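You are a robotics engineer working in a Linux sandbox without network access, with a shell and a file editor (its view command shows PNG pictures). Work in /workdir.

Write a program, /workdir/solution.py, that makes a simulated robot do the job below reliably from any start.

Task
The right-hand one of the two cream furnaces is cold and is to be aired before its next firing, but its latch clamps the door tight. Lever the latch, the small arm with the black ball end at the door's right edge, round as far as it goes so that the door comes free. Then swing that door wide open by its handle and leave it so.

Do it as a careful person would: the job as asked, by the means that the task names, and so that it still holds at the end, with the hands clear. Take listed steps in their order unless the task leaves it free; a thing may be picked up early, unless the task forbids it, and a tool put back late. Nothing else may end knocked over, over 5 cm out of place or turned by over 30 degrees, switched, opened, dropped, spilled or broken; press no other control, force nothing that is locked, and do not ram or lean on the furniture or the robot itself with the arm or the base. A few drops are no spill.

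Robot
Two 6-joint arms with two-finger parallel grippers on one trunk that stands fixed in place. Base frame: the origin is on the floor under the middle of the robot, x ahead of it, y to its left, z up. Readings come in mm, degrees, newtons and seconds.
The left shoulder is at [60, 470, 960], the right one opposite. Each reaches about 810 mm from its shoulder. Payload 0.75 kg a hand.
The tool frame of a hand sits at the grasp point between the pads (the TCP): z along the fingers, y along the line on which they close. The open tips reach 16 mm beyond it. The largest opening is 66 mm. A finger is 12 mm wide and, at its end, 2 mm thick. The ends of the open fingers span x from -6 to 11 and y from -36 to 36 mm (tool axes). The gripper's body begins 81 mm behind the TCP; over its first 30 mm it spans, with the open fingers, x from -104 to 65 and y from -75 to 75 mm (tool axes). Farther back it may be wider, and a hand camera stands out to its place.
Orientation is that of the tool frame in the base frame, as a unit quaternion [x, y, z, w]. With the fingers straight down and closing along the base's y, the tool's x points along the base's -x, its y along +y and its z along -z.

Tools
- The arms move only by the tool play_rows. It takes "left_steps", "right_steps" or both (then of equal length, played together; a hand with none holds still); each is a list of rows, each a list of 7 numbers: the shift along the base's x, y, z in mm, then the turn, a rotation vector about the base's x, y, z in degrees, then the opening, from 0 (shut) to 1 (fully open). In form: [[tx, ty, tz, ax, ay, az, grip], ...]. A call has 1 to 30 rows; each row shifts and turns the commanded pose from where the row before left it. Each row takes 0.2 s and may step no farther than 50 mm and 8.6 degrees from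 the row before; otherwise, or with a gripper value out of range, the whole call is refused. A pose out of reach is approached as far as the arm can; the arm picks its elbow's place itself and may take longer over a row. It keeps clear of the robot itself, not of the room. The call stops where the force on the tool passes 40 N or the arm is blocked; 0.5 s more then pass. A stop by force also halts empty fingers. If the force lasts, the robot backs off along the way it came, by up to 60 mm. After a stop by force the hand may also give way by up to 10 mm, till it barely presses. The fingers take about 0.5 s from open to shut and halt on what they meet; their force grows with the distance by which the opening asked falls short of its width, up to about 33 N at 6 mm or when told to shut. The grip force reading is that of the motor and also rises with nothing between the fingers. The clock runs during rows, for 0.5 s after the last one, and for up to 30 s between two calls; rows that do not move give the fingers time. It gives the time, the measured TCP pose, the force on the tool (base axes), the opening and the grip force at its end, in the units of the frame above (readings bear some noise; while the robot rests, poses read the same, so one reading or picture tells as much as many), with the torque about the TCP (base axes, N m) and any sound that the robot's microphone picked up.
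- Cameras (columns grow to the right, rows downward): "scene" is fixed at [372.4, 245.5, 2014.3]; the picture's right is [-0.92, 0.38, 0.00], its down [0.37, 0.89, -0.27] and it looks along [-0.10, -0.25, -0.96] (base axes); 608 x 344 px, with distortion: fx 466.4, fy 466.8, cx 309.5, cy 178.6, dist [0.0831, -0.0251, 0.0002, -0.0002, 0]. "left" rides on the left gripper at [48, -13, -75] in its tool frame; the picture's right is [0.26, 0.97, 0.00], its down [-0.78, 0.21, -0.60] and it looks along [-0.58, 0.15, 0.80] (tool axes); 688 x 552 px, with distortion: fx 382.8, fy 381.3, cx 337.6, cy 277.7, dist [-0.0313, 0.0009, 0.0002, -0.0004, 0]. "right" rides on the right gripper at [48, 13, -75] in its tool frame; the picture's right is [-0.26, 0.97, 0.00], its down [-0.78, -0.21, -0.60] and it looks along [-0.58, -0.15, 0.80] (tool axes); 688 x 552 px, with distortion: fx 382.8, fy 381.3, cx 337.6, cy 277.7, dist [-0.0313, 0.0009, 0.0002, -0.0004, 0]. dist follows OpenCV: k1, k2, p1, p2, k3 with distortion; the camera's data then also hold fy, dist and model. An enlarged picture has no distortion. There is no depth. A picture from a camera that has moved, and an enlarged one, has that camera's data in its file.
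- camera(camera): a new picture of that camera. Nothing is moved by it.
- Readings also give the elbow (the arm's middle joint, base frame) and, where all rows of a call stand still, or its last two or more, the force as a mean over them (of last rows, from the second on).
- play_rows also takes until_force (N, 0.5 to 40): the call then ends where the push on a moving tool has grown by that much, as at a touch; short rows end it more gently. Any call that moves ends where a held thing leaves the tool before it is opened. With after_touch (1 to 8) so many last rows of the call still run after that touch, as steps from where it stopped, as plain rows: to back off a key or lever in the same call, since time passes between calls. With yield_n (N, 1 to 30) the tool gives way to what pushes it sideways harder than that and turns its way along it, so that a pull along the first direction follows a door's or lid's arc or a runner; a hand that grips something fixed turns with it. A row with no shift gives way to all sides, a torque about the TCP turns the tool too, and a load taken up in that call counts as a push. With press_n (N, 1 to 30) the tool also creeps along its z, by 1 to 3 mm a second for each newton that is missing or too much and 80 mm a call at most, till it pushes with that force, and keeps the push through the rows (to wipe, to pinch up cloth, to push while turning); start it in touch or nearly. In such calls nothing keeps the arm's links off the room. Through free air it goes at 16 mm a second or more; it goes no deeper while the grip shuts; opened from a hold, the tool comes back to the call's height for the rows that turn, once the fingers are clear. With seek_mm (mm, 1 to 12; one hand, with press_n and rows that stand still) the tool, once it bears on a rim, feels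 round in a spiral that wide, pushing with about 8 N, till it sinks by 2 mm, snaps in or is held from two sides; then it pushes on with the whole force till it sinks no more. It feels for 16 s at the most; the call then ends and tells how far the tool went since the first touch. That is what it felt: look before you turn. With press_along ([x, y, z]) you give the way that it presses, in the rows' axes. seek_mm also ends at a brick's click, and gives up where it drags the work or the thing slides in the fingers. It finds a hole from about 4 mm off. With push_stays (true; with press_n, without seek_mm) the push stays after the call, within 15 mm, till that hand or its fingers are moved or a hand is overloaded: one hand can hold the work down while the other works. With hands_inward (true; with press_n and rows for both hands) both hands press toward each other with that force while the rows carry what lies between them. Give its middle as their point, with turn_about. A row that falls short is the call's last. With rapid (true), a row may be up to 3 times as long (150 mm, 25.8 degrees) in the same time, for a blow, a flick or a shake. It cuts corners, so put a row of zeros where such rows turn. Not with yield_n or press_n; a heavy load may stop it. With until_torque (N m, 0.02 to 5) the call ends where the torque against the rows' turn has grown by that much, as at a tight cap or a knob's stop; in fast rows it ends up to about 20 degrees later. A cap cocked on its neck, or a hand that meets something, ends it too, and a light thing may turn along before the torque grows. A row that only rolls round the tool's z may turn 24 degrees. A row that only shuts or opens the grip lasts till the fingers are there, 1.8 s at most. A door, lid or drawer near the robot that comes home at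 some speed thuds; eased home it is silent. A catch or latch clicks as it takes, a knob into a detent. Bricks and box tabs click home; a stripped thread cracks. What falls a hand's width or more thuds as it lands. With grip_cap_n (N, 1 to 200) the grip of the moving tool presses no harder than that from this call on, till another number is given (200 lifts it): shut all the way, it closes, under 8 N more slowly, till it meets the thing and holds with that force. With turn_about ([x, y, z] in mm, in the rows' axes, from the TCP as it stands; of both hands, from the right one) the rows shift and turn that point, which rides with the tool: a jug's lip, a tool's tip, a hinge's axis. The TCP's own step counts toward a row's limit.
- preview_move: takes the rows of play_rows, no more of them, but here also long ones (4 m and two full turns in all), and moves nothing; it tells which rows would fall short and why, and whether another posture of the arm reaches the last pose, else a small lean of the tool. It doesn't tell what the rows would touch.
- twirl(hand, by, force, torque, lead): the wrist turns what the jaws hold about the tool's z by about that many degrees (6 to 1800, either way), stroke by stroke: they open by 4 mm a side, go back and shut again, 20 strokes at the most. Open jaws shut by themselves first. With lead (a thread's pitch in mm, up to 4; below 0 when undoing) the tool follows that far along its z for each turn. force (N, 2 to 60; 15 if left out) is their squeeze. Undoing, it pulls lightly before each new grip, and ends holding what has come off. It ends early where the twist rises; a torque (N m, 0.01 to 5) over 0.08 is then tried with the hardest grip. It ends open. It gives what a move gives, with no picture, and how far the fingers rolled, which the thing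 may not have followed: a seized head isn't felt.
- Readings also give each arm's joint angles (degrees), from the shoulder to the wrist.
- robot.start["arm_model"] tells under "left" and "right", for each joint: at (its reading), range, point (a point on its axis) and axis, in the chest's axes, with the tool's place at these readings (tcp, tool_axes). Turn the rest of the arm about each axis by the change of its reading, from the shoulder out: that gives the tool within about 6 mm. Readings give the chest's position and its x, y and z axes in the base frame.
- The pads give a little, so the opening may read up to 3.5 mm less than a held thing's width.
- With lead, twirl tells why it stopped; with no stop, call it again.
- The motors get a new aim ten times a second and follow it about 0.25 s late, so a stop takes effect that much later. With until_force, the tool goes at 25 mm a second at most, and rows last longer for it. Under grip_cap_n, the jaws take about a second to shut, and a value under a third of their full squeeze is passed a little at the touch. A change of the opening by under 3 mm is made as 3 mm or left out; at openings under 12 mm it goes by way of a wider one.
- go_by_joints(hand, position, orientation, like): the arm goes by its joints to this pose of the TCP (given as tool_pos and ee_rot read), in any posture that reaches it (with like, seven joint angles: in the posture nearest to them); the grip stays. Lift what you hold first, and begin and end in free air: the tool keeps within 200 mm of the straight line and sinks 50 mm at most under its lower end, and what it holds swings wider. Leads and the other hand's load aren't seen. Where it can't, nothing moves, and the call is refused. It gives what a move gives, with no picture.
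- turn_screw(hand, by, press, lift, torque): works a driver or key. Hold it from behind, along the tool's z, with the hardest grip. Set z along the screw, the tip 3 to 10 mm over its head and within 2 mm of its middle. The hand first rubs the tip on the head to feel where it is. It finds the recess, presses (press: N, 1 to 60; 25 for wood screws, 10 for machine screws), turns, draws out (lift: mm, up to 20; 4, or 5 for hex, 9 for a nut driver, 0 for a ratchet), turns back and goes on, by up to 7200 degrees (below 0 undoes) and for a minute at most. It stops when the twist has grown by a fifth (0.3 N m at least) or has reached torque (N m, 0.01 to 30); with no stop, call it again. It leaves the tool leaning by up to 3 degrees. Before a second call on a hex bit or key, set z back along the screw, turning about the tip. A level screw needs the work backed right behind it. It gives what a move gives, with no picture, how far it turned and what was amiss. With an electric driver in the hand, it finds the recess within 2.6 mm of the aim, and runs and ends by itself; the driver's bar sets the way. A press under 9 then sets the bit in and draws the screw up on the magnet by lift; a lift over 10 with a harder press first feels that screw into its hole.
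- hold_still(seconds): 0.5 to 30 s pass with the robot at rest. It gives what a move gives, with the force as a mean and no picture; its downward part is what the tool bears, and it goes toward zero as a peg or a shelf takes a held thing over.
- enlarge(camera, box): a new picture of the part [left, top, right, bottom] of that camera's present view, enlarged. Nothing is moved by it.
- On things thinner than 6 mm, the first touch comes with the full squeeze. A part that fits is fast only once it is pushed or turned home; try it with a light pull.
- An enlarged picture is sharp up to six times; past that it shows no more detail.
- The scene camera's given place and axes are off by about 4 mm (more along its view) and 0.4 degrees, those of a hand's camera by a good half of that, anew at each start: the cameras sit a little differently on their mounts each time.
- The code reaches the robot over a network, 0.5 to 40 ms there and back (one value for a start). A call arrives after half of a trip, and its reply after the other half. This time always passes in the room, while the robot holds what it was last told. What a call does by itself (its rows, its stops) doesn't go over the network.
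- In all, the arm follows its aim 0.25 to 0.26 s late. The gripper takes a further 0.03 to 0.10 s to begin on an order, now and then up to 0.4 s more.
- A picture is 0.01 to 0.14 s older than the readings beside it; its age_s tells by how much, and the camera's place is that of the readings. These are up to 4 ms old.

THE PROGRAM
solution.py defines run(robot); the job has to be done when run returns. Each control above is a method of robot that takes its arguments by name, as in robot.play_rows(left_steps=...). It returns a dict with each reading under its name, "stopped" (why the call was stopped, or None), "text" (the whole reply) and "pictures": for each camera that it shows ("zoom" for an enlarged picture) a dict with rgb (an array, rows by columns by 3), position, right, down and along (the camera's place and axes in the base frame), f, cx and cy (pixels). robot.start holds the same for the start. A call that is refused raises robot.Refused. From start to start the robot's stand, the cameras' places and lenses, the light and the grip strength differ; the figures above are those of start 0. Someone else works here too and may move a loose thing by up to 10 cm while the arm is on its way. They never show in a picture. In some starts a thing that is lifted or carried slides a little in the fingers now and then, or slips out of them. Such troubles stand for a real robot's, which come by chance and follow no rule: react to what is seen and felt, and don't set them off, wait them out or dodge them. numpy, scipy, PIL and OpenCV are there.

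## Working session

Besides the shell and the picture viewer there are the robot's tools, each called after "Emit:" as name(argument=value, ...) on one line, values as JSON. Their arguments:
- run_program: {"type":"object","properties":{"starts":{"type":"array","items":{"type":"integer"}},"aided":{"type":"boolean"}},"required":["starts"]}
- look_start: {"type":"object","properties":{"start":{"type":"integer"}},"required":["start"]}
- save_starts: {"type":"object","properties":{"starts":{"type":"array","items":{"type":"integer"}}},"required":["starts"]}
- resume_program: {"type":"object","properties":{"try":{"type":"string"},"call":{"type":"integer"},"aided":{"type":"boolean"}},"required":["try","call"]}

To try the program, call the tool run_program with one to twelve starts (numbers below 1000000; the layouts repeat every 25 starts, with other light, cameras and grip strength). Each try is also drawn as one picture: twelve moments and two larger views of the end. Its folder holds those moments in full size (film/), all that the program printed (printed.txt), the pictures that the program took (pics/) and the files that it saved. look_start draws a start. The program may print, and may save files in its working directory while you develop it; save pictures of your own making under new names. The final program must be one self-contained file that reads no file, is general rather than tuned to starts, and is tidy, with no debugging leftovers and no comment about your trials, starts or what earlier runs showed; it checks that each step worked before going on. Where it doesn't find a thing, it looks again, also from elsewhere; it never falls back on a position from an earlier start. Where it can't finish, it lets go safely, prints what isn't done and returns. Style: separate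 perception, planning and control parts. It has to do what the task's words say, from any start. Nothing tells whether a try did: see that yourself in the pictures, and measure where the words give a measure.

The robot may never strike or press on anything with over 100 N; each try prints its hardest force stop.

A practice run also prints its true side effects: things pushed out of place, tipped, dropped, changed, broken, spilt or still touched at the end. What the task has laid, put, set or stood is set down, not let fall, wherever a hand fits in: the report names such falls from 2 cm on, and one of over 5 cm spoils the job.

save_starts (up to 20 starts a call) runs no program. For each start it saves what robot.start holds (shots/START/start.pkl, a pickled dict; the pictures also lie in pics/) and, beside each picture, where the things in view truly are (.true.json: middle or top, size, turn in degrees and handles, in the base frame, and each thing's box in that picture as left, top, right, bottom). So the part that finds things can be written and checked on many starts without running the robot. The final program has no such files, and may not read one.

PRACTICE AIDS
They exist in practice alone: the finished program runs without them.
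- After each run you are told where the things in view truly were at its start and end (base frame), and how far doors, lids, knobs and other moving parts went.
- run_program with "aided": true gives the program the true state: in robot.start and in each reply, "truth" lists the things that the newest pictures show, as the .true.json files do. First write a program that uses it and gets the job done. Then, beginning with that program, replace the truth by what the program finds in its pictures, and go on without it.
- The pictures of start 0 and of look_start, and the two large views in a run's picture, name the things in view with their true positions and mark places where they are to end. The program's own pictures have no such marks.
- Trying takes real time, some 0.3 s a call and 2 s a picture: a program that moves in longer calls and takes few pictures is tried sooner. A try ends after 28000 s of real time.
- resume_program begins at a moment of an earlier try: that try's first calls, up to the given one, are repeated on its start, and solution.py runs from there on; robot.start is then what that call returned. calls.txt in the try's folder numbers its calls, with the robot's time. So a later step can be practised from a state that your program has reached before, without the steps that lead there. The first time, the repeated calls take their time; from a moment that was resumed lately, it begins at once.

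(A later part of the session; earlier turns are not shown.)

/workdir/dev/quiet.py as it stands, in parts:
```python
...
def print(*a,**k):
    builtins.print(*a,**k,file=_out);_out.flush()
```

```bash
cd /workdir && python3 dev/sum.py runs/038_start42 runs/038_start44 runs/038_start45 runs/038_start49 runs/038_start6 runs/038_start2; echo; python3 dev/sum.py runs/033_*; cat runs/038_start42/printed.txt | tail
```

```text
038_start42 #1 m.93 e4 #2 m.94 e66 #3 m.86 e5 #4 m.92 e4 gap33.0 [18 pushes max 15 -> L120.0 D0.0] #6 m.93 e4 l120.2(g126.8) 
  hold right  0., 28.,  30.0,  0.0,  0., 12. #7 m.94 e4 gap7.8 [11 pushes max 9 -> L120.0 D27.8] 
  hold left  27.8, 83.3,  40.0,  0.0,  3., 36. #9 m.82 e0 d27.8(g27.8) gap7.8 [17 pushes max 3 -> L120.0 D83.3] 
  hold left  83., 95.5,  55.0,  180.0,  -18., -27. #11 m.90 e14 d82.9(g83.0) door 83.3>83.0@194.9 gap7.8 SHORT [4 pushes max 3 -> L120.0 D94.2] STOPSTOP stopped in row 1 (left hand): the arm was blocked (arm  STOPSTOP stopped in row 3 (left hand): the arm was blocked (arm  SHORT STOPSTOP stopped in row 1 (left hand): the arm was blocked (arm  #13 m.89 e5 d93.2(g93.6) #14 m.90 e4 d92.9(g93.2) #15 m.90 e3 d93.0(g92.9) #16 m.86 e4 d93.0(g93.0) #17 m.93 e3 d93.2(g93.0) WITHDRAW
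038_start44 #1 m.93 e5 #2 m.90 e19 #3 m.88 e11 #4 m.94 e14 gap33.5 STOP40 STOP40 STOP40 STOP40 STOP40 STOP40 [15 pushes max 30 -> L49.1 D0.0] #6 m.89 e2 l48.4(g47.4) #7 m.89 e5 gap33.5 [10 pushes max 22 -> L97.9 D0.0] #9 m.92 e1 l98.5(g95.4) #10 m.84 e6 gap33.5 STOP40 [7 pushes max 18 -> L120.0 D0.0] #12 m.90 e1 l120.6(g119.6) 
  hold right  0., 28.,  30.0,  0.0,  0., 12. #13 m.91 e6 gap7.8 [10 pushes max 6 -> L120.0 D27.0] 
  hold left  27.5, 97.1,  40.0,  0.0,  -3., -42. #15 m.75 e3 d27.6(g27.5) door 27.0>26.4@191.6 gap7.8 [20 pushes max 3 -> L120.0 D94.8] #17 m.92 e24 d92.8(g96.6) #18 m.92 e2 d92.4(g92.8) #19 m.82 e17 d94.6(g92.4)
038_start45 #1 m.92 e6 #2 m.89 e37 #3 m.87 e14 #4 m.92 e3 gap33.5 STOP40 [21 pushes max 26 -> L120.0 D0.0] #6 m.91 e2 
  hold right  -0., 28.,  30.0,  0.0,  -3., 12. #7 m.86 e2 gap7.8 [11 pushes max 9 -> L120.0 D27.5] 
  hold left  27.6, 82.2,  40.0,  0.0,  3., 33. #9 m.79 e6 d27.3(g27.6) door 27.5>26.8@151.1 gap7.8 [17 pushes max 3 -> L120.0 D81.1] 
  hold left  81.8, 98.4,  55.0,  180.0,  -21., -36. #11 m.88 e10 d81.3(g81.8) door 81.1>81.7@194.0 gap11.0 [6 pushes max 3 -> L120.0 D97.7] #13 m.90 e12 d96.5(g98.0)
038_start49 #1 m.92 e26 #2 m.90 e37 #3 m.85 e11 #4 m.94 e19 gap33.2 [17 pushes max 17 -> L120.0 D0.0] #6 m.90 e3 l120.2(g126.6) 
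  hold right  0., 28.,  30.0,  0.0,  0., 12. #7 m.90 e6 gap7.7 [11 pushes max 3 -> L120.0 D27.2] 
  hold left  27.4, 82.1,  40.0,  0.0,  3., 33. #9 m.80 e10 d26.6(g27.4) door 27.2>26.6@139.0 gap7.7 [19 pushes max 14 -> L120.0 D81.0] 
  hold left  81.6, 98.3,  55.0,  180.0,  -21., -33. #11 m.87 e6 d81.4(g81.6) gap8.4 [6 pushes max 3 -> L120.0 D97.6] #13 m.91 e14 d96.3(g98.1)
038_start6 #1 m.90 e22 #2 m.97 e28 #3 m.96 e17 #4 m.93 e27 #5 m.90 e2 #6 m.92 e10 gap33.2 STOP40 STOP40 STOP40 STOP40 STOP40 STOP40 STOP40 [21 pushes max 25 -> L120.0 D0.0] #8 m.91 e2 l120.6(g125.2) 
  hold right  -0., 28.,  30.0,  0.0,  0., 3. #9 m.89 e2 gap7.6 [10 pushes max 3 -> L120.0 D27.4] 
  hold left  27.4, 110.,  10.0,  0.0,  0., 36. #11 m.82 e4 d27.7(g27.4) gap5.3 [29 pushes max 3 -> L120.0 D110.0] #13 m.86 e13 d108.8(g109.2)
038_start2 #1 m.94 e5 #2 m.90 e34 #3 m.85 e10 #4 m.92 e15 gap33.5 [18 pushes max 20 -> L120.0 D0.0] #6 m.90 e1 l120.5(g113.2) 
  hold right  0., 28.,  30.0,  0.0,  0., 12. #7 m.89 e1 gap7.9 [10 pushes max 6 -> L120.0 D26.9] 
  hold left  27.3, 82.1,  40.0,  0.0,  3., 33. #9 m.77 e6 d26.4(g27.3) gap5.8 [16 pushes max 3 -> L120.0 D82.8] 
  hold left  81.5, 98.2,  55.0,  180.0,  -18., -27. #11 m.85 e8 d82.6(g81.5) gap7.9 [5 pushes max 3 -> L120.0 D97.9] #13 m.88 e8 d96.3(g97.7)

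033_start15 #1 m.92 e5 #2 m.87 e23 #3 m.88 e26 #4 m.91 e13 gap30.4 [18 pushes max 16 -> L120.0 D0.0] #6 m.93 e2 l120.3(g121.9) 
  hold right  0., 28.,  30.0,  0.0,  0., 12. #7 m.89 e2 gap5.6 [11 pushes max 12 -> L120.0 D27.8] 
  hold left  27.5, 85.1,  40.0,  0.0,  3., 42. #9 m.78 e4 d27.5(g27.5) door 27.8>27.4@143.3 gap7.9 [18 pushes max 3 -> L120.0 D85.0] 
  hold left  84.5, 98.2,  55.0,  180.0,  -18., -39. #11 m.80 e7 d85.0(g84.5) gap7.3 [5 pushes max 3 -> L120.0 D98.1] #13 m.92 e9 d97.1(g97.8)
033_start17 #1 m.93 e3 #2 m.95 e51 #3 m.87 e6 #4 m.91 e4 gap30.2 [22 pushes max 21 -> L120.0 D0.0] #6 m.88 e3 l119.4(g125.8) 
  hold right  -0., 28.,  30.0,  0.0,  0., 12. #7 m.88 e3 gap5.8 [10 pushes max 4 -> L120.0 D28.1] 
  hold left  27.5, 80.2,  40.0,  0.0,  3., 24. #9 m.81 e3 d27.8(g27.5) gap7.9 [15 pushes max 3 -> L120.0 D80.7] 
  hold left  80.2, 95.1,  55.0,  180.0,  -15., -30. #11 m.88 e3 d79.9(g80.2) gap7.9 [5 pushes max 3 -> L120.0 D95.9] #13 m.86 e3 d95.1(g94.8)
033_start33 #1 m.93 e9 #2 m.92 e29 #3 m.91 e4 #4 m.93 e18 gap32.5 [21 pushes max 22 -> L120.0 D0.0] #6 m.90 e3 l120.7(g126.9) 
  hold right  -0., 28.,  30.0,  0.0,  0., 12. #7 m.90 e3 gap7.8 [10 pushes max 4 -> L120.0 D27.5] 
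  hold left  27.4, 97.1,  40.0,  0.0,  -6., -42. #9 m.81 e2 d27.6(g27.4) gap7.8 SHORT [20 pushes max 3 -> L120.0 D96.5] #11 m.82 e7 d95.2(g95.9)
033_start45 #1 m.94 e6 #2 m.91 e37 #3 m.86 e16 #4 m.91 e4 gap33.1 STOP40 STOP40 [16 pushes max 30 -> L21.1 D0.0] #6 m.94 e1 l22.6(g26.7) #7 m.91 e1 gap33.2 STOP40 STOP40 [10 pushes max 26 -> L32.2 D0.0] #9 m.92 e0 l32.0(g38.2) #10 m.87 e1 gap33.5 [18 pushes max 26 -> L120.0 D0.0] #12 m.91 e1 l119.7(g125.0) 
  hold right  -0., 28.,  30.0,  0.0,  0., 12. #13 m.88 e1 gap7.8 [10 pushes max 6 -> L120.0 D27.3] 
  hold left  27.4, 82.1,  40.0,  0.0,  3., 33. #15 m.83 e7 d27.2(g27.4) door 27.3>26.7@189.6 gap7.8 [17 pushes max 3 -> L120.0 D80.7] 
  hold left  81.6, 98.3,  55.0,  180.0,  -21., -36. #17 m.91 e11 d81.1(g81.6) door 80.7>77.7@230.6 door 77.7>77.3@231.3 gap0.0 WITHDRAW gap14.0 #19 m.93 e37 d75.0(g81.6) 
  hold left  75., 98.,  55.0,  180.0,  -24., -33. #20 m.87 e10 d76.0(g75.0) gap9.4 [7 pushes max 3 -> L120.0 D98.5] #22 m.89 e6 d97.1(g97.6)
033_start47 #1 m.93 e6 #2 m.93 e22 #3 m.88 e17 #4 m.91 e14 gap31.7 [20 pushes max 20 -> L120.0 D0.0] #6 m.90 e2 l119.6(g124.1) 
  hold right  -0., 28.,  30.0,  0.0,  0., 12. #7 m.88 e1 gap7.8 [10 pushes max 5 -> L120.0 D27.4] 
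  hold left  27.4, 81.1,  40.0,  0.0,  3., 30. #9 m.81 e4 d27.2(g27.4) gap7.8 [16 pushes max 3 -> L120.0 D81.3] 
  hold left  80.9, 97.4,  55.0,  180.0,  -18., -33. #11 m.85 e3 d80.5(g80.9) gap7.8 [6 pushes max 3 -> L120.0 D97.8] #13 m.88 e4 d96.5(g97.0)
033_start49 #1 m.94 e4 #2 m.90 e33 #3 m.85 e9 #4 m.92 e14 gap33.2 [17 pushes max 16 -> L120.0 D0.0] #6 m.91 e3 l119.7(g124.9) 
  hold right  -0., 28.,  30.0,  0.0,  0., 12. #7 m.89 e5 gap7.7 [10 pushes max 3 -> L120.0 D27.3] 
  hold left  27.5, 82.2,  40.0,  0.0,  3., 33. #9 m.77 e9 d26.6(g27.5) door 27.3>26.6@137.0 gap7.7 [17 pushes max 3 -> L120.0 D81.4] 
  hold left  81.8, 98.3,  55.0,  180.0,  -21., -33. #11 m.89 e8 d81.8(g81.8) gap7.7 SHORT [6 pushes max 3 -> L120.0 D97.0] STOPSTOP stopped in row 1 (left hand): the arm was blocked (arm  #13 m.92 e13 d95.5(g97.2)
Not done: the door is not swung wide open.
```

```bash
cd /workdir && cat dev/hooks.py; grep -n "take_handle" runs/038_start42/out.txt; awk '/>> take_handle/{n++} n>=3' runs/038_start42/out.txt | cut -c1-330 | head -50
```

```text
# ---- development hooks
import pickle as _pk, time as _tm
Furnace.handle=lambda s: place(s.frame@door_frame(s.door),HANDLE)
np.set_printoptions(precision=1,suppress=True,linewidth=250)
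_out=open('out.txt','w');_S=dict(n=0,tag='')
def dbg(*a): print(*a,file=_out);_out.flush()
def _truth(r):
    T={t['name']:t for t in r.get('truth',[])}
    return 'L',T.get('right furnace latch',{}).get('now'),'D',T.get('right furnace door',{}).get('now')
_acc=Arm.accept
def _accept(s,r,c):
    ok=_acc(s,r,c);h=s.hand
    dbg(' ',h[0],_S['tag'],'t',r['clock'],'p',s.tool[:3,3],'lag',c[:3,3]-s.read_tool[:3,3],'F',r[h+'_contact_force'],'gap',s.gap,'q',s.read_joints.round(),*_truth(r),'STOP '+r['stopped'][:150] if r['stopped'] else '');_S['tag']=''
    if 'short' in r['text']: dbg('     TEXT STOP',[l[:160] for l in r['text'].split('\n') if 'short' in l][:2])
    return ok
Arm.accept=_accept
_push=Arm.push
def _p(s,t,f,*a):
    _S['tag']='push%.1f'%np.linalg.norm(f);return _push(s,t,f,*a)
Arm.push=_p
_fit=fit_furnace
def fit_furnace(P,guess,pivot,doubt,*a,**k):
    F=_fit(P,guess,pivot,doubt,*a,**k)
    if F.match>0.55 or doubt[0]!=12 or doubt[5]!=6:
        _S['n']+=1;n=_S['n']
        dbg('FIT',n,'match %.2f door %.1f latch %.1f'%(F.match,F.door,F.latch),'guess %.1f %.1f'%(guess.door,guess.latch),'dhandle',F.handle()-guess.handle(),'drot',turn_of(F.frame@inverse(guess.frame)),'at',F.frame[:3,3])
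        o=np.clip(P.rgb*1.3,0,255).astype(np.uint8);pts=F.outline(P.camera[:3,3])[0];c=place(inverse(P.camera)@F.frame,pts)
        for p in P.project(c[c[:,2]>5]):
            if np.abs(p).max()<2000: cv2.circle(o,(int(round(p[0]*4)),int(round(p[1]*4))),5,(255,0,0),-1,cv2.LINE_AA,2)
        cv2.putText(o,'%d m%.2f d%.1f l%.1f'%(n,F.match,F.door,F.latch),(10,540),0,.8,(0,255,0),2);cv2.imwrite('fit%02d.jpg'%n,o[...,::-1])
        m=P.maps;P.maps=None;g=P.grey;P.grey=None;_pk.dump((P.__dict__,guess.__dict__,pivot,doubt,F.__dict__),open('fit%02d.pkl'%n,'wb'));P.maps=m;P.grey=g
    return F
_fb=find_ball
def find_ball(P,g):
    b=_fb(P,g);dbg('BALL',None if b is None else place(inverse(P.tool),b),'moved',None if b is None else b-g);return b
def _wrap(cls,name):
    f=getattr(cls,name)
    def g(s,*a,**k):
        dbg('>>',name,*[x.hand if isinstance(x,Arm) else (x.angles[[0,-1]],x.pitch,x.roll,np.array(x.slants)[[0,-1]]) if isinstance(x,Swing) else x for x in a])
        r=f(s,*a,**k)
        if name in('furnace_is_there','latch_is_round','pull_door','door_is_wide_open'): dbg('<<',name,s.furnace.frame[:3,3],turn_of(s.furnace.frame),s.furnace.door,s.furnace.latch,s.survey.offsets)
        return r
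    setattr(cls,name,g)
for _n in ('furnace_is_there','free_latch','take_ball','latch_is_round','take_handle','pull_door','release','rest','look_around','withdraw','door_is_wide_open'): _wrap(Job,_n)

_lg=Arm.let_go
def _letgo(s,*a):
    P=s.picture();_S['n']+=1;cv2.imwrite('fit%02d.jpg'%_S['n'],np.clip(P.rgb*1.4,0,255).astype(np.uint8)[...,::-1]);dbg('HELD',_S['n'])
    if s.gap>20: find_ball(P,s.tool[:3,3])
    return _lg(s,*a)
Arm.let_go=_letgo
87:>> take_handle right (array([ 0., 28.]), np.float64(30.0), np.float64(0.0), array([ 0., 12.]))
127:>> take_handle left (array([27.8, 83.3]), np.float64(40.0), np.float64(0.0), array([ 3., 36.]))
165:>> take_handle left (array([83. , 95.5]), np.float64(55.0), np.float64(180.0), array([-18., -27.]))
>> take_handle left (array([83. , 95.5]), np.float64(55.0), np.float64(180.0), array([-18., -27.]))
  l  t 178.2 p [  40.2  336.8 1044.7] lag [-0.6 -0.4  4.3] F [-2.8, 1.4, -5.1] gap 19.8 q [151. -48. 137. -39. 102. 114.] L 120.0 D 83.3 
  l  t 179.6 p [  60.9  361.2 1051. ] lag [-0.7 -0.9  5.2] F [-3.0, -0.1, -4.5] gap 19.8 q [117. -60. 134. -21.  95.  98.] L 120.0 D 83.3 
  l  t 181.0 p [  59.4  371.1 1094.1] lag [-1.  -0.7  5.8] F [-0.4, -1.7, -4.9] gap 19.8 q [ 88. -72. 131.  -5.  89.  85.] L 120.0 D 83.3 
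  l  t 182.6 p [  58.2  369.9 1096. ] lag [ 0.5 -0.2  4.5] F [1.4, -3.1, -3.5] gap 65.6 q [ 85. -72. 131.  -3.  89.  83.] L 120.0 D 83.3 
FIT 11 match 0.90 door 82.9 latch 120.2 guess 83.0 120.2 dhandle [11.6  6.2 -5.4] drot [ 2.3 -1.   3. ] at [ 408.9  308.9 1061.4]
  l  t 184.7 p [  59.5  368.2 1096.8] lag [-0.4  0.2  4.4] F [1.2, -4.4, -5.3] gap 43.6 q [ 81. -72. 131.  -1.  88.  79.] L 120.0 D 83.3 
  l  t 186.1 p [  57.8  366.2 1074.3] lag [-0.5 -2.  -1.6] F [-2.8, 3.0, 2.1] gap 43.6 q [ 53. -70. 134.  13.  94.  94.] L 120.0 D 83.3 
  l  t 187.3 p [  66.1  347.  1068.7] lag [ 1.8 -1.8 -0.6] F [-5.7, -0.1, 2.2] gap 43.6 q [ 22. -67. 137.  28. 102. 106.] L 120.0 D 83.3 
  l  t 188.9 p [  66.3  328.3 1025.2] lag [ 1.  -1.4 -1.5] F [-2.7, 6.2, 5.6] gap 43.6 q [ 52. -65. 144.  19.  81. 132.] L 120.0 D 83.3 
  l  t 189.7 p [  70.6  325.7 1023.9] lag [ 0.8 -1.  -0. ] F [-1.2, 5.5, 4.6] gap 43.6 q [ 56. -64. 144.  16.  79. 134.] L 120.0 D 83.3 
  l  t 190.5 p [  72.6  325.2 1024.1] lag [ 0.3 -1.2  1.5] F [3.1, 2.0, 4.2] gap 43.6 q [ 56. -64. 144.  15.  78. 134.] L 120.0 D 83.3 
  l  t 191.2 p [  72.5  324.9 1024.1] lag [ 0.3 -1.3  3.4] F [3.3, 0.0, -0.7] gap 43.6 q [ 56. -64. 144.  15.  78. 134.] L 120.0 D 83.3 
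  l  t 192.4 p [  69.4  313.8 1009.4] lag [ 0.6 -1.4 -1.9] F [-0.4, 7.5, 4.8] gap 43.6 q [ 66. -64. 148.  12.  70. 141.] L 120.0 D 83.3 
  l  t 193.1 p [  71.1  311.7 1005.4] lag [ 0.2 -1.3 -1.2] F [0.4, 8.6, 4.0] gap 43.6 q [ 66. -63. 148.  12.  69. 141.] L 120.0 D 83.3 
  l  t 194.9 p [  62.3  310.4 1005. ] lag [ 9.2  0.  -0. ] F [-18.4, 3.5, 0.4] gap 7.8 q [ 66. -63. 148.  14.  70. 140.] L 120.0 D 83.0 
  l push3.0 t 196.2 p [  63.4  334.5 1005. ] lag [-0.5  0.2  2. ] F [3.2, -8.7, 2.2] gap 7.8 q [ 52. -67. 148.  18.  80. 126.] L 120.0 D 87.0 
  l push0.0 t 197.6 p [  64.5  358.5 1006.1] lag [ 1.2 -1.   2.2] F [-4.6, -1.3, 0.4] gap 8.0 q [ 16. -69. 149.  26. 101.  91.] L 120.0 D 90.9 
  l push0.0 t 198.9 p [  68.6  374.9 1007.3] lag [-1.   6.7  2.7] F [-4.2, -4.0, -7.4] gap 8.0 q [ -1. -64. 148.  24. 111.  67.] L 120.0 D 94.0 
     TEXT STOP ["left hand out of reach, approached as far as the arm can: row 4 (row 4: the arm would meet the robot's body; short by 5.0 mm and 3.0 degrees)"]
>> release 20.0 45.0
HELD 12
  l push0.0 t 199.7 p [  68.7  375.8 1007.2] lag [ 0.4 -1.3  1. ] F [-1.7, -5.1, -10.7] gap 8.0 q [ -2. -64. 148.  24. 111.  66.] L 120.0 D 94.2 
  l  t 201.3 p [  67.4  375.9 1007.5] lag [ 1.7 -1.4  0.7] F [-5.0, -2.5, -8.4] gap 20.0 q [ -2. -64. 148.  24. 112.  65.] L 120.0 D 94.2 
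  l  t 202.0 p [  67.3  375.9 1008. ] lag [ 8.1  9.3 19. ] F [-1.5, 3.2, 1.8] gap 20.0 q [ -1. -64. 147.  23. 112.  66.] L 120.0 D 94.2 STOP stopped in row 1 (left hand): the arm was blocked (arm near the robot's body); the commanded pose is now the measured one
  l  t 203.0 p [  68.6  378.4 1011. ] lag [11.  19.3 33.9] F [3.2, 3.8, 6.5] gap 20.0 q [ -3. -63. 147.  23. 113.  64.] L 120.0 D 94.2 STOP stopped in row 3 (left hand): the arm was blocked (arm near the robot's body); the commanded pose is now the measured one
     TEXT STOP ["left hand out of reach, approached as far as the arm can: row 2 (row 2: the arm would meet the robot's body; short by 3.0 mm and 0.0 degrees)"]
  l  t 203.7 p [  68.5  378.3 1010.9] lag [10.6 19.2 34.4] F [3.1, -0.2, 1.9] gap 20.0 q [ -3. -63. 147.  23. 113.  64.] L 120.0 D 94.2 STOP stopped in row 1 (left hand): the arm was blocked (arm near the robot's body); the commanded pose is now the measured one
  l  t 205.2 p [  81.7  398.8 1040.5] lag [1.8 1.1 2.3] F [-6.9, -5.1, -8.0] gap 20.0 q [-19. -60. 140.  19. 121.  50.] L 120.0 D 94.2 
>> rest left
  l  t 207.0 p [ 168.9  498.5 1129.3] lag [3.7 1.6 2.8] F [-6.7, -1.3, -9.0] gap 20.0 q [-14. -45. 112.  -6. 112.  -2.] L 120.0 D 94.2 
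  l  t 208.8 p [ 169.9  499.  1130. ] lag [2.7 1.1 2.1] F [-4.5, -2.7, -4.5] gap 65.6 q [-14. -45. 112.  -6. 112.  -2.] L 120.0 D 94.2 
<< pull_door [ 398.2  288.  1061.4] [ 0.   0.  -0.6] 93.637811083615 120.19902034459349 {'left': array([-1.2, -0.4,  0.5,  6.7, -1.4,  2.2]), 'right': array([-0.3, -0.4,  0.8,  0.2,  1.9, -2. ])}
>> door_is_wide_open
>> rest left
  l  t 209.5 p [ 169.9  499.  1130. ] lag [2.7 1.1 2.1] F [-3.3, -1.3, -4.7] gap 65.6 q [-14. -45. 112.  -6. 112.  -2.] L 120.0 D 94.2 
>> look_around right (1, 2)
  r  t 211.3 p [ 201.5 -566.  1150.6] lag [ 3.2 -1.1  4.3] F [-5.9, 0.2, -10.1] gap 66.0 q [-27. -42. 108.  -6.  96.   9.] L 120.0 D 94.2 
  r  t 212.6 p [ 280.2 -508.  1185.2] lag [3.1 0.4 5.5] F [-6.6, -3.2, -9.8] gap 66.0 q [  2. -39. 104. -13.  85.  16.] L 120.0 D 94.2 
  r  t 213.9 p [ 319.3 -393.9 1231.4] lag [1.4 1.9 5.9] F [-4.7, -4.1, -10.5] gap 66.0 q [ 31. -37. 100. -20.  73.  23.] L 120.0 D 94.2 
  r  t 215.2 p [ 281.8 -257.  1284.7] lag [-0.5  2.   7.3] F [-3.1, -6.7, -10.4] gap 66.0 q [ 59. -34.  96. -26.  61.  30.] L 120.0 D 94.2 
  r  t 216.4 p [ 272.4 -110.6 1196.3] lag [-0.8  2.2  1.2] F [0.5, 0.3, 6.5] gap 66.0 q [ 78. -14.  98. -51.  58.  20.] L 120.0 D 94.2 
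  r  t 217.7 p [ 152.2   26.8 1088.8] lag [-2.3  1.1  2.6] F [-1.4, 1.8, 5.6] gap 66.0 q [ 98.   8. 100. -77.  53.  10.] L 120.0 D 94.2 
FIT 13 match 0.89 door 93.2 latch 120.2 guess 93.6 120.2 dhandle [-3.4 -3.8 -1.6] drot [-0.2  0.8  0.7] at [ 397.3  290.8 1055.4]
>> rest right
  r  t 219.7 p [ 339.  -150.3 1236.4] lag [ -0.3 -10.1  17.2] F [0.0, 1.0, -8.1] gap 66.0 q [ 74. -10.  98. -76.  65.   3.] L 120.0 D 94.2 
  r  t 220.9 p [ 353.2 -420.5 1350.2] lag [-5.6 -8.9  8.5] F [1.4, 1.9, -7.3] gap 66.0 q [ 50. -30.  94. -76.  77.  -4.] L 120.0 D 94.2 
  r  t 222.3 p [ 302.8 -564.9 1247.3] lag [-5.9 -3.2  2.6] F [8.4, 3.3, 9.4] gap 66.0 q [ 15. -34. 100. -51.  87.  -3.] L 120.0 D 94.2 
  r  t 223.8 p [ 193.  -607.9 1170.6] lag [-4.   0.6  1.8] F [8.4, -1.6, 8.1] gap 66.0 q [-20. -39. 106. -25.  97.  -1.] L 120.0 D 94.2 
  r  t 225.2 p [ 128.7 -567.7 1131. ] lag [-1.9  2.2  1.1] F [7.1, -4.3, 7.8] gap 66.0 q [-54. -44. 111.  -0. 108.   2.] L 120.0 D 94.2 
```

```bash
cd /workdir && awk '/>> take_handle/{n++} n>=3' runs/033_start17/out.txt | cut -c1-330 | head -30;  awk '/>> take_handle/{n++} n>=2' runs/038_start44/out.txt | cut -c1-330 | sed -n '22,45p'
```

```text
>> take_handle left (array([80.2, 95.1]), np.float64(55.0), np.float64(180.0), array([-15., -30.]))
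  l  t 170.1 p [  26.9  356.1 1015. ] lag [-1.5 -0.4  3.4] F [-3.2, 1.6, -5.5] gap 19.8 q [156. -51. 142. -34.  98. 102.] L 120.0 D 80.7 
  l  t 171.4 p [  43.1  373.7 1007.9] lag [-1.4 -2.3  4.7] F [-3.7, -0.2, -5.4] gap 19.8 q [122. -55. 141. -17.  94.  84.] L 120.0 D 80.7 
  l  t 172.8 p [  43.8  363.7 1026.5] lag [-0.5 -2.4  5.2] F [-2.8, -1.6, -5.2] gap 19.8 q [ 89. -61. 139.  -1.  90.  66.] L 120.0 D 80.7 
  l  t 174.2 p [  66.2  334.  1066. ] lag [ 0.2 -0.8  5.8] F [1.3, -5.1, -6.0] gap 19.8 q [ 53. -66. 137.  16.  86.  47.] L 120.0 D 80.7 
  l  t 175.9 p [  65.2  334.7 1066.2] lag [ 0.7 -1.2  5.3] F [3.5, 0.2, -4.8] gap 65.9 q [ 55. -66. 137.  16.  85.  49.] L 120.0 D 80.7 
FIT 11 match 0.88 door 79.9 latch 119.4 guess 80.2 119.4 dhandle [-0.6 -2.1 -1.6] drot [ 1.2  0.1 -0.7] at [ 400.9  286.3 1062.7]
  l  t 177.9 p [  66.   334.6 1067. ] lag [ 0.1 -1.2  4.6] F [0.2, -4.3, -2.2] gap 32.0 q [ 54. -66. 137.  16.  85.  48.] L 120.0 D 80.7 
  l  t 179.2 p [  65.7  335.1 1066.8] lag [ 0.4 -1.1  2.5] F [4.2, -0.6, 1.4] gap 32.0 q [ 54. -66. 137.  16.  86.  93.] L 120.0 D 80.7 
  l  t 180.5 p [  66.8  334.2 1067.6] lag [-0.4 -0.9  4.2] F [1.4, -4.7, -2.3] gap 32.0 q [ 53. -66. 137.  16.  85. 137.] L 120.0 D 80.7 
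  l  t 182.2 p [  59.6  311.5 1036.1] lag [ 0.8 -2.  -1.1] F [-3.2, 5.9, 3.4] gap 32.0 q [ 75. -63. 143.   7.  72. 156.] L 120.0 D 80.7 
  l  t 183.0 p [  62.3  305.8 1034.1] lag [ 1.4 -1.4 -1.3] F [-1.1, 7.0, 5.6] gap 32.0 q [ 76. -62. 143.   6.  70. 156.] L 120.0 D 80.7 
  l  t 184.1 p [  63.9  291.3 1013.6] lag [ 0.3 -0.6 -2.8] F [0.3, 5.9, 6.4] gap 32.0 q [ 80. -59. 146.   4.  63. 159.] L 120.0 D 80.7 
  l  t 185.0 p [  62.8  291.1 1011.4] lag [-0.2 -0.8 -0.9] F [1.7, 3.2, 5.3] gap 32.0 q [ 80. -59. 147.   4.  63. 158.] L 120.0 D 80.7 
  l  t 186.7 p [  61.5  290.9 1011. ] lag [ 1.1 -0.5 -0.5] F [-1.7, 6.9, 3.3] gap 7.9 q [ 80. -59. 147.   5.  62. 158.] L 120.0 D 80.7 
  l push3.0 t 188.0 p [  62.3  313.3 1010.5] lag [0.6 1.3 2.6] F [-2.5, -8.3, 1.6] gap 7.9 q [ 64. -64. 148.  15.  72. 138.] L 120.0 D 84.5 
  l push0.0 t 189.3 p [  64.   337.9 1010.4] lag [ 0.9 -1.7  3.2] F [-2.8, -5.2, -0.2] gap 7.9 q [ 40. -66. 148.  24.  87. 113.] L 120.0 D 88.6 
  l push0.0 t 190.7 p [  67.5  360.8 1011.3] lag [1.2 0.1 2.4] F [-5.0, -3.5, -1.1] gap 8.6 q [ 12. -61. 147.  26. 106.  77.] L 120.0 D 92.6 
  l push0.0 t 191.8 p [  72.5  378.5 1011.8] lag [0.2 1.6 2.2] F [-3.5, -5.0, -1.3] gap 8.6 q [  2. -57. 146.  22. 112.  60.] L 120.0 D 95.8 
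>> release 20.0 45.0
HELD 12
  l push0.0 t 192.6 p [  73.   378.9 1011.7] lag [-0.3 -0.9  1.1] F [-1.8, -0.4, 1.7] gap 8.6 q [  2. -57. 146.  22. 112.  61.] L 120.0 D 95.9 
  l  t 194.1 p [  73.   378.6 1011.7] lag [-0.3 -0.6  1.1] F [1.2, -0.8, 2.8] gap 19.4 q [  2. -57. 146.  22. 112.  60.] L 120.0 D 95.9 
  l  t 195.2 p [  81.3  390.3 1028.1] lag [1.4 0.4 3.9] F [-8.0, -3.3, -7.5] gap 19.4 q [ -6. -55. 142.  20. 116.  54.] L 120.0 D 95.9 
  l  t 196.6 p [  89.2  400.4 1047.9] lag [1.  0.6 3.7] F [-8.4, -2.5, -6.7] gap 19.4 q [-10. -52. 138.  18. 120.  50.] L 120.0 D 95.9 
>> rest left
  l  t 198.4 p [ 168.7  498.4 1128.9] lag [3.9 1.7 3.2] F [-6.3, -3.6, -8.2] gap 19.4 q [-13. -45. 113.  -7. 112.  -1.] L 120.0 D 95.9 
  l  t 200.1 p [ 170.8  500.  1129.7] lag [1.8 0.1 2.3] F [-5.6, -3.4, -10.6] gap 65.9 q [-13. -45. 112.  -7. 112.  -1.] L 120.0 D 95.9 
<< pull_door [ 401.3  292.  1065.2] [ 0.   0.  -0.6] 94.78505550976487 119.39860270917501 {'left': array([-1.9, -0.7,  0.1,  7.2, -1.4,  1.4]), 'right': array([-0.3, -0.3,  0.5,  0.3,  2. , -2.1])}
>> door_is_wide_open
  l push0.0 t 201.0 p [  84.8  151.4 1005.8] lag [-1.2  1.   4.7] F [1.3, -11.1, 2.1] gap 7.8 q [ 86. -33. 144.  -6.  17.  10.] L 120.0 D 54.6 
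  l push0.0 t 202.1 p [  76.9  171.  1005.6] lag [-1.1  0.9  4.8] F [0.2, -12.7, -1.0] gap 7.8 q [ 85. -38. 147.   6.  20.  -5.] L 120.0 D 58.2 
  l push0.0 t 203.3 p [  69.4  192.3 1005.2] lag [ 0.1 -0.1  5. ] F [-1.4, -13.9, -0.2] gap 7.8 q [ 83. -43. 150.  16.  24. -18.] L 120.0 D 62.0 
  l push0.0 t 204.4 p [  63.1  215.3 1005.5] lag [ 0.7 -1.2  4.5] F [-2.2, -13.4, -0.6] gap 7.8 q [ 79. -49. 152.  25.  30. -29.] L 120.0 D 66.1 
  l push0.0 t 205.6 p [  58.5  237.8 1005.3] lag [ 0.6 -0.1  4.3] F [-0.6, -11.4, 1.0] gap 7.8 q [ 73. -55. 154.  33.  38. -42.] L 120.0 D 70.0 
  l push0.0 t 206.7 p [  55.6  261.9 1005.3] lag [ 0.5 -1.4  3.8] F [0.1, -11.7, 2.7] gap 7.8 q [ 62. -60. 155.  41.  50. -56.] L 120.0 D 74.1 
  l push0.0 t 207.8 p [  54.2  286.7 1005.8] lag [ 0.5 -1.8  2.7] F [0.9, -6.2, 2.5] gap 7.8 q [ 39. -62. 156.  50.  72. -79.] L 120.0 D 78.4 
  l push0.0 t 209.2 p [  54.9  309.5 1006.1] lag [-0.1  0.3  1.6] F [-4.6, 1.0, 0.6] gap 8.0 q [  20.  -55.  154.   51.   92. -103.] L 120.0 D 82.3 
  l push0.0 t 210.3 p [  56.9  332.3 1006.2] lag [0.3 0.3 1.2] F [-3.3, -3.8, 0.4] gap 8.0 q [  10.  -52.  153.   46.  102. -117.] L 120.0 D 86.2 
  l push0.0 t 211.6 p [  60.2  353.9 1006.3] lag [0.5 1.5 0.9] F [-4.4, -4.0, 0.1] gap 8.0 q [   2.  -48.  152.   40.  109. -128.] L 120.0 D 90.0 
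  l push0.0 t 212.8 p [  64.8  374.9 1006.4] lag [0.6 1.9 0.7] F [-3.7, -1.7, 0.0] gap 8.0 q [  -6.  -46.  151.   33.  113. -139.] L 120.0 D 93.7 
  l push0.0 t 213.6 p [  66.1  381.  1006.2] lag [0.9 2.4 0.9] F [-2.4, -6.0, -0.4] gap 8.0 q [  -7.  -45.  150.   31.  114. -141.] L 120.0 D 94.8 
>> release 20.0 45.0
HELD 16
  l push0.0 t 214.4 p [  66.2  381.1 1006.3] lag [-0.3 -0.4  1. ] F [7.3, -0.4, 0.5] gap 7.8 q [  -8.  -44.  150.   31.  114. -141.] L 120.0 D 94.8 
  l  t 216.8 p [  66.1  380.8 1006. ] lag [-0.2 -0.1  1.2] F [-4.4, 2.7, 0.9] gap 19.7 q [  -7.  -44.  150.   31.  114. -140.] L 120.0 D 94.8 
  l  t 218.2 p [  76.5  390.9 1019.5] lag [2.6 1.1 2.6] F [-8.0, -3.4, -5.8] gap 19.7 q [ -12.  -42.  147.   29.  117. -145.] L 120.0 D 94.8 
  l  t 219.3 p [  92.8  403.4 1036.1] lag [2.  1.4 1.7] F [-7.4, -4.8, -6.4] gap 19.7 q [ -14.  -39.  142.   26.  120. -146.] L 120.0 D 94.8 
>> rest left
  l  t 221.0 p [ 125.4  415.  1076.2] lag [ 0.3 -0.2  3.7] F [0.6, 2.2, -5.4] gap 19.7 q [ -12.  -40.  128.   24.  120. -106.] L 120.0 D 94.8 
  l  t 222.2 p [ 144.8  421.3 1131.3] lag [-0.4  0.   4.3] F [1.8, -0.9, -6.4] gap 19.7 q [ -9. -43. 114.  22. 120. -66.] L 120.0 D 94.8 
  l  t 223.8 p [ 176.   469.3 1127.6] lag [0.5 0.7 4.5] F [0.7, -1.2, -6.2] gap 19.7 q [ -1. -45. 112.   2. 109.  -0.] L 120.0 D 94.8 
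  l  t 225.6 p [ 176.1  470.1 1127.8] lag [ 0.4 -0.1  4.3] F [1.4, -1.7, -4.6] gap 65.9 q [ -1. -45. 112.   1. 109.   1.] L 120.0 D 94.8 
<< pull_door [ 387.4  292.2 1064.4] [ 0.   0.  -0.2] 96.58378923329411 120.55972730112629 {'left': array([ 1. ,  0.1,  0.1, -1.3,  1.1, -0.5]), 'right': array([ 0. ,  0. , -0. ,  0.6,  1.3, -1.4])}
```

```bash
cd /workdir && ls dev; cat dev/fits.py; grep -h "<< pull_door" runs/038_start{42,44,45,49,2}/out.txt runs/033_start{15,17,33,47}/out.txt | awk 'NR%2==1' | cut -c1-200; python3 dev/fits.py runs/038_start42 11 12 13 14
```

```text
ba.pkl
ba.py
brief.sh
centring.py
ctl.py
dims.py
ex1.py
ex2.py
ex3.py
explore.py
explore10.py
explore11.py
explore12.py
explore2.py
explore3.py
explore4.py
explore5.py
explore6.py
explore7.py
explore8.py
explore9.py
fits.py
hooks.py
kin.py
lat.py
latchonly.py
lib.py
padstat.py
prev.py
prevfit.py
prevfit2.py
prevfit3.py
quiet.py
rect.py
rel.py
scan.py
scan2.py
selfc.py
selfc2.py
selfc3.py
showhull.py
showhull2.py
stiff.py
stiff2.py
sum.py
tri.py
vis.py
import sys,glob,cv2,numpy as np
d=sys.argv[1];ns=sys.argv[2:]
fs=[f'{d}/fit{int(n):02d}.jpg' for n in ns] if ns else sorted(glob.glob(d+'/fit*.jpg'))
ims=[cv2.imread(f) for f in fs];n=3 if len(ims)<=6 else 4
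ims+=[np.zeros_like(ims[0])]*(-len(ims)%n)
m=np.vstack([np.hstack(ims[i:i+n]) for i in range(0,len(ims),n)])
s=min(1,1800/m.shape[1]);cv2.imwrite('/tmp/m.png',cv2.resize(m,None,fx=s,fy=s,interpolation=cv2.INTER_AREA))
<< pull_door [ 398.2  288.  1061.4] [ 0.   0.  -0.6] 27.789874250996768 120.19902034459349 {'left': array([-1.2, -0.4,  0.5,  6.7, -1.4,  2.2]), 'right': array([-0.3, -0.4,  0.8,  0.2,  1.9, -2. ])}
<< pull_door [ 398.2  288.  1061.4] [ 0.   0.  -0.6] 93.20428056210903 120.19902034459349 {'left': array([-1.2, -0.4,  0.5,  6.7, -1.4,  2.2]), 'right': array([-0.3, -0.4,  0.8,  0.2,  1.9, -2. ])}
<< pull_door [ 398.2  288.  1061.4] [ 0.   0.  -0.6] 93.03489590591808 120.19902034459349 {'left': array([-1.2, -0.4,  0.5,  6.7, -1.4,  2.2]), 'right': array([-0.3, -0.4,  0.8,  0.2,  1.9, -2. ])}
<< pull_door [ 387.4  292.2 1064.4] [ 0.   0.  -0.2] 27.491348126219407 120.55972730112629 {'left': array([ 1. ,  0.1,  0.1, -1.3,  1.1, -0.5]), 'right': array([ 0. ,  0. , -0. ,  0.6,  1.3, -1.4])}
<< pull_door [ 387.4  292.2 1064.4] [ 0.   0.  -0.2] 92.79494023326468 120.55972730112629 {'left': array([ 1. ,  0.1,  0.1, -1.3,  1.1, -0.5]), 'right': array([ 0. ,  0. , -0. ,  0.6,  1.3, -1.4])}
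<< pull_door [ 386.2  297.  1063.2] [0.  0.  0.5] 27.58164250385041 119.7318109428741 {'left': array([-1.2, -0. ,  0.4,  0.2,  2.3, -2.3]), 'right': array([ 1.3,  0.1,  0.3, -0.1, -1.1,  1.2])}
<< pull_door [ 390.2  296.2 1067. ] [0.  0.  0.6] 27.43627855984075 120.16291949852626 {'left': array([-1.8, -0.2,  0.2,  2.3,  1.7, -0.3]), 'right': array([-0.1, -0.3,  0.7,  2.5, -1.7,  1. ])}
<< pull_door [ 396.7  290.  1062.2] [ 0.   0.  -0.8] 27.339798797784688 120.46148431009937 {'left': array([ 0.9, -0.2, -0.4, -0.7,  0.7,  4.5]), 'right': array([-1.1,  0.1,  0. ,  3.2,  1.4,  4.8])}
<< pull_door [ 401.9  292.1 1064.7] [ 0.   0.  -0.6] 27.452027424350064 120.25709778598761 {'left': array([ 1.4,  0.6,  0.2, -2.2, -2.1,  1.3]), 'right': array([-0.4,  0.2, -0. ,  0.7,  1.5,  0.7])}
<< pull_door [ 401.3  292.  1065.2] [ 0.   0.  -0.6] 27.50687154204237 119.39860270917501 {'left': array([-1.9, -0.7,  0.1,  7.2, -1.4,  1.4]), 'right': array([-0.3, -0.3,  0.5,  0.3,  2. , -2.1])}
<< pull_door [ 395.5  304.9 1066.3] [0. 0. 1.] 27.41126289498851 120.74846671002622 {'left': array([-0.4, -0. ,  0.3, -2. ,  1.1, -0.5]), 'right': array([ 0.2, -0.1,  0.2,  1.7, -3.4,  3. ])}
<< pull_door [ 397.4  300.2 1065.2] [0.  0.  0.2] 27.397951104518743 119.61447811148933 {'left': array([-0.1, -0.2,  0.2, -0.3,  0.1, -1.9]), 'right': array([-1.4, -0.4,  0.5,  4. , -0.2, -1.5])}
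```

View /tmp/m.png

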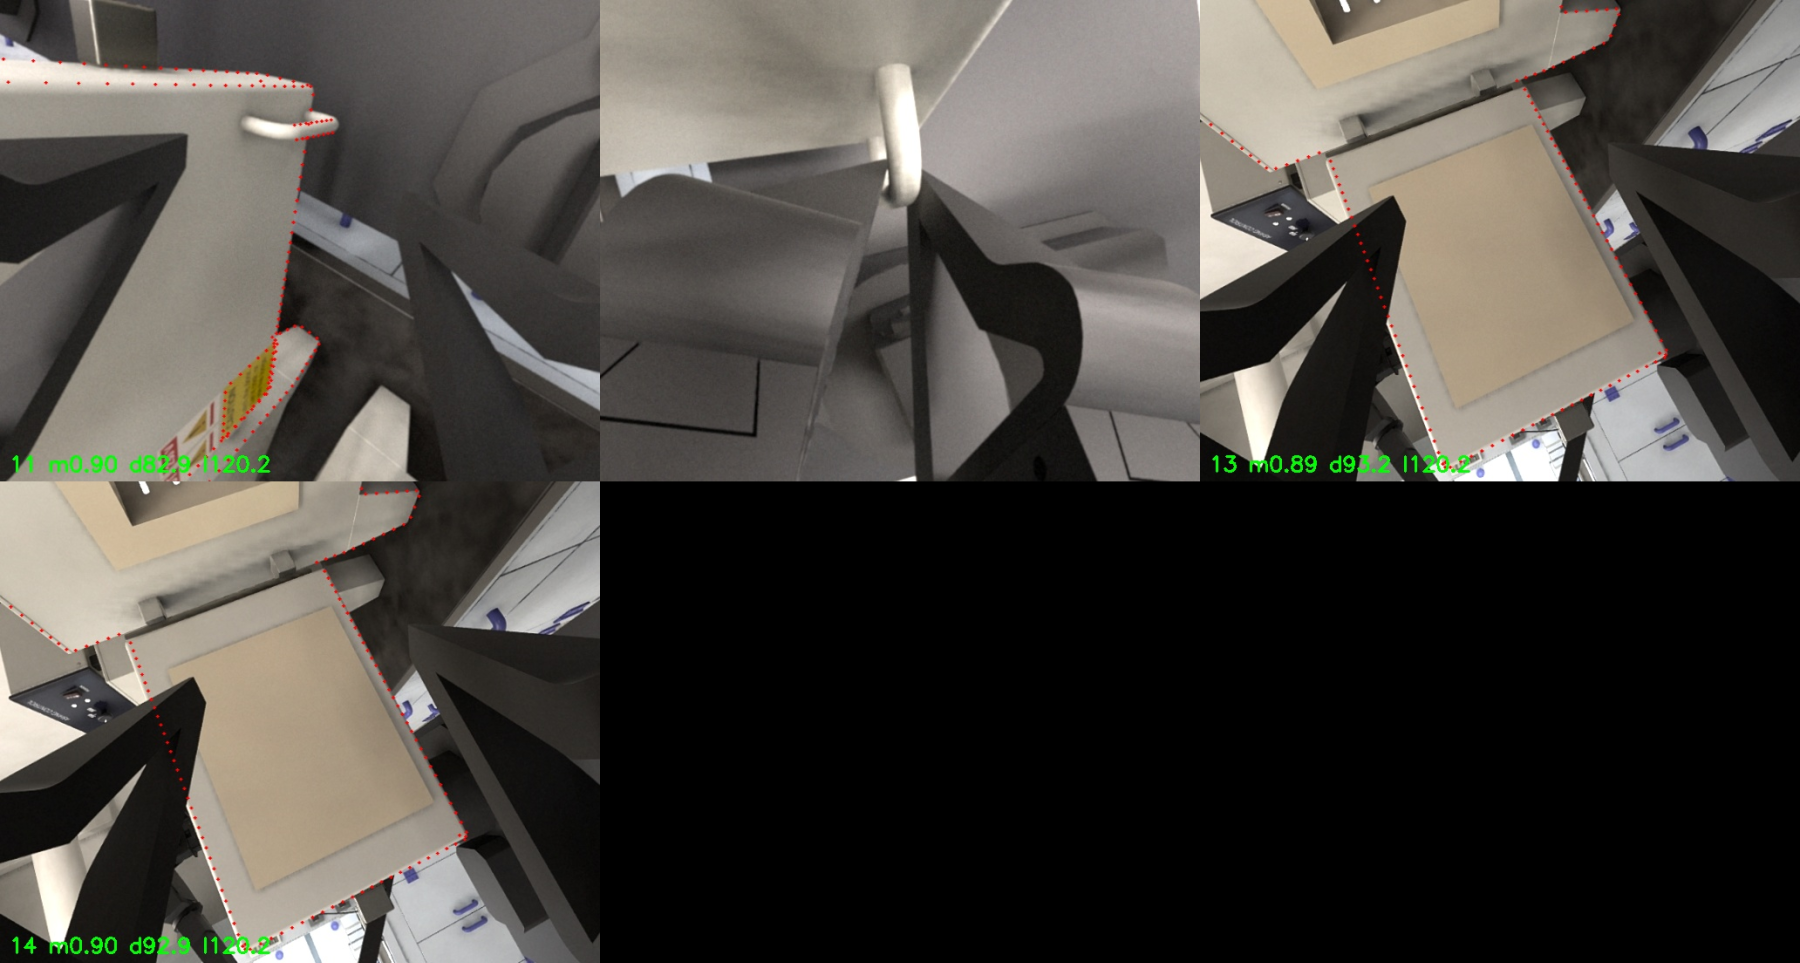

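```bash
cd /workdir && cat > dev/backbias.py <<'EOF'
import sys,re,glob,pickle,numpy as np,cv2
from multiprocessing import Pool
ns={};exec(''.join(open(f).read() for f in sorted(glob.glob('src/[a-e]_*.py'))),ns)
cases=[]
for d in sorted(glob.glob('runs/03[38]_*')):
    D=None;h=None
    for l in open(d+'/out.txt'):
        m=re.match(r'\s+([lr]) .* D (\S+)',l)
        if m:
            h=m.group(1)
            if m.group(2)!='None': D=float(m.group(2))
        m=re.match(r'FIT (\d+) match (\S+) door (\S+)',l)
        if m and float(m.group(3))>5 and int(m.group(1))<20: cases.append((d,int(m.group(1)),h,D))
def one(a):
    (d,n,h,D),x,zt=a
    ns['DOOR_BACK'][:]=[(x,-18,-113),(x,-355.5,-113),(x,-355.5,zt),(x,-18,zt)]
    Pd,g,pivot,doubt,F=pickle.load(open(f'{d}/fit{n:02d}.pkl','rb'))
    P=ns['Picture'].__new__(ns['Picture']);P.__dict__.update(Pd);P.grey=cv2.GaussianBlur(P.rgb.astype(np.float32).mean(2),(0,0),0.8)
    G=ns['Furnace'](g['frame'],g['door'],g['latch'])
    f=ns['fit_furnace'](P,G,pivot,doubt)
    return f.door-D,f.match
if __name__=='__main__':
  with Pool(8) as p:
    for x,zt in ((22,125),(25,125),(28,125),(28,128),(31,125)):
        r=np.array(p.map(one,[(c,x,zt) for c in cases]))
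        out=f'x {x} zt {zt}'
        for name,sel in (('back',[c[2]=='r' for c in cases]),('front28',[c[2]=='l' and c[3]<50 for c in cases]),('front80',[c[2]=='l' and c[3]>50 for c in cases])):
            s=r[np.array(sel)];out+=f' | {name} n{len(s)} err {np.median(s[:,0]):.2f}+-{s[:,0].std():.2f} m{s[:,1].mean():.3f}'
        print(out,flush=True)
EOF
nproc; OMP_NUM_THREADS=1 OPENBLAS_NUM_THREADS=1 timeout 550 python3 dev/backbias.py
```

```text
2
x 22 zt 125 | back n20 err -1.25+-0.52 m0.888 | front28 n14 err -0.17+-0.37 m0.798 | front80 n9 err 0.02+-0.48 m0.869
x 25 zt 125 | back n20 err -0.78+-0.45 m0.891 | front28 n14 err -0.24+-0.38 m0.799 | front80 n9 err -0.06+-0.47 m0.872
x 28 zt 125 | back n20 err -0.31+-0.39 m0.905 | front28 n14 err -0.35+-0.58 m0.787 | front80 n9 err -0.07+-0.53 m0.869
x 28 zt 128 | back n20 err 0.33+-0.32 m0.919 | front28 n14 err -0.36+-0.56 m0.794 | front80 n9 err -0.02+-0.48 m0.866
x 31 zt 125 | back n20 err 0.21+-0.38 m0.911 | front28 n14 err -0.22+-0.74 m0.787 | front80 n9 err -0.07+-0.50 m0.873
```

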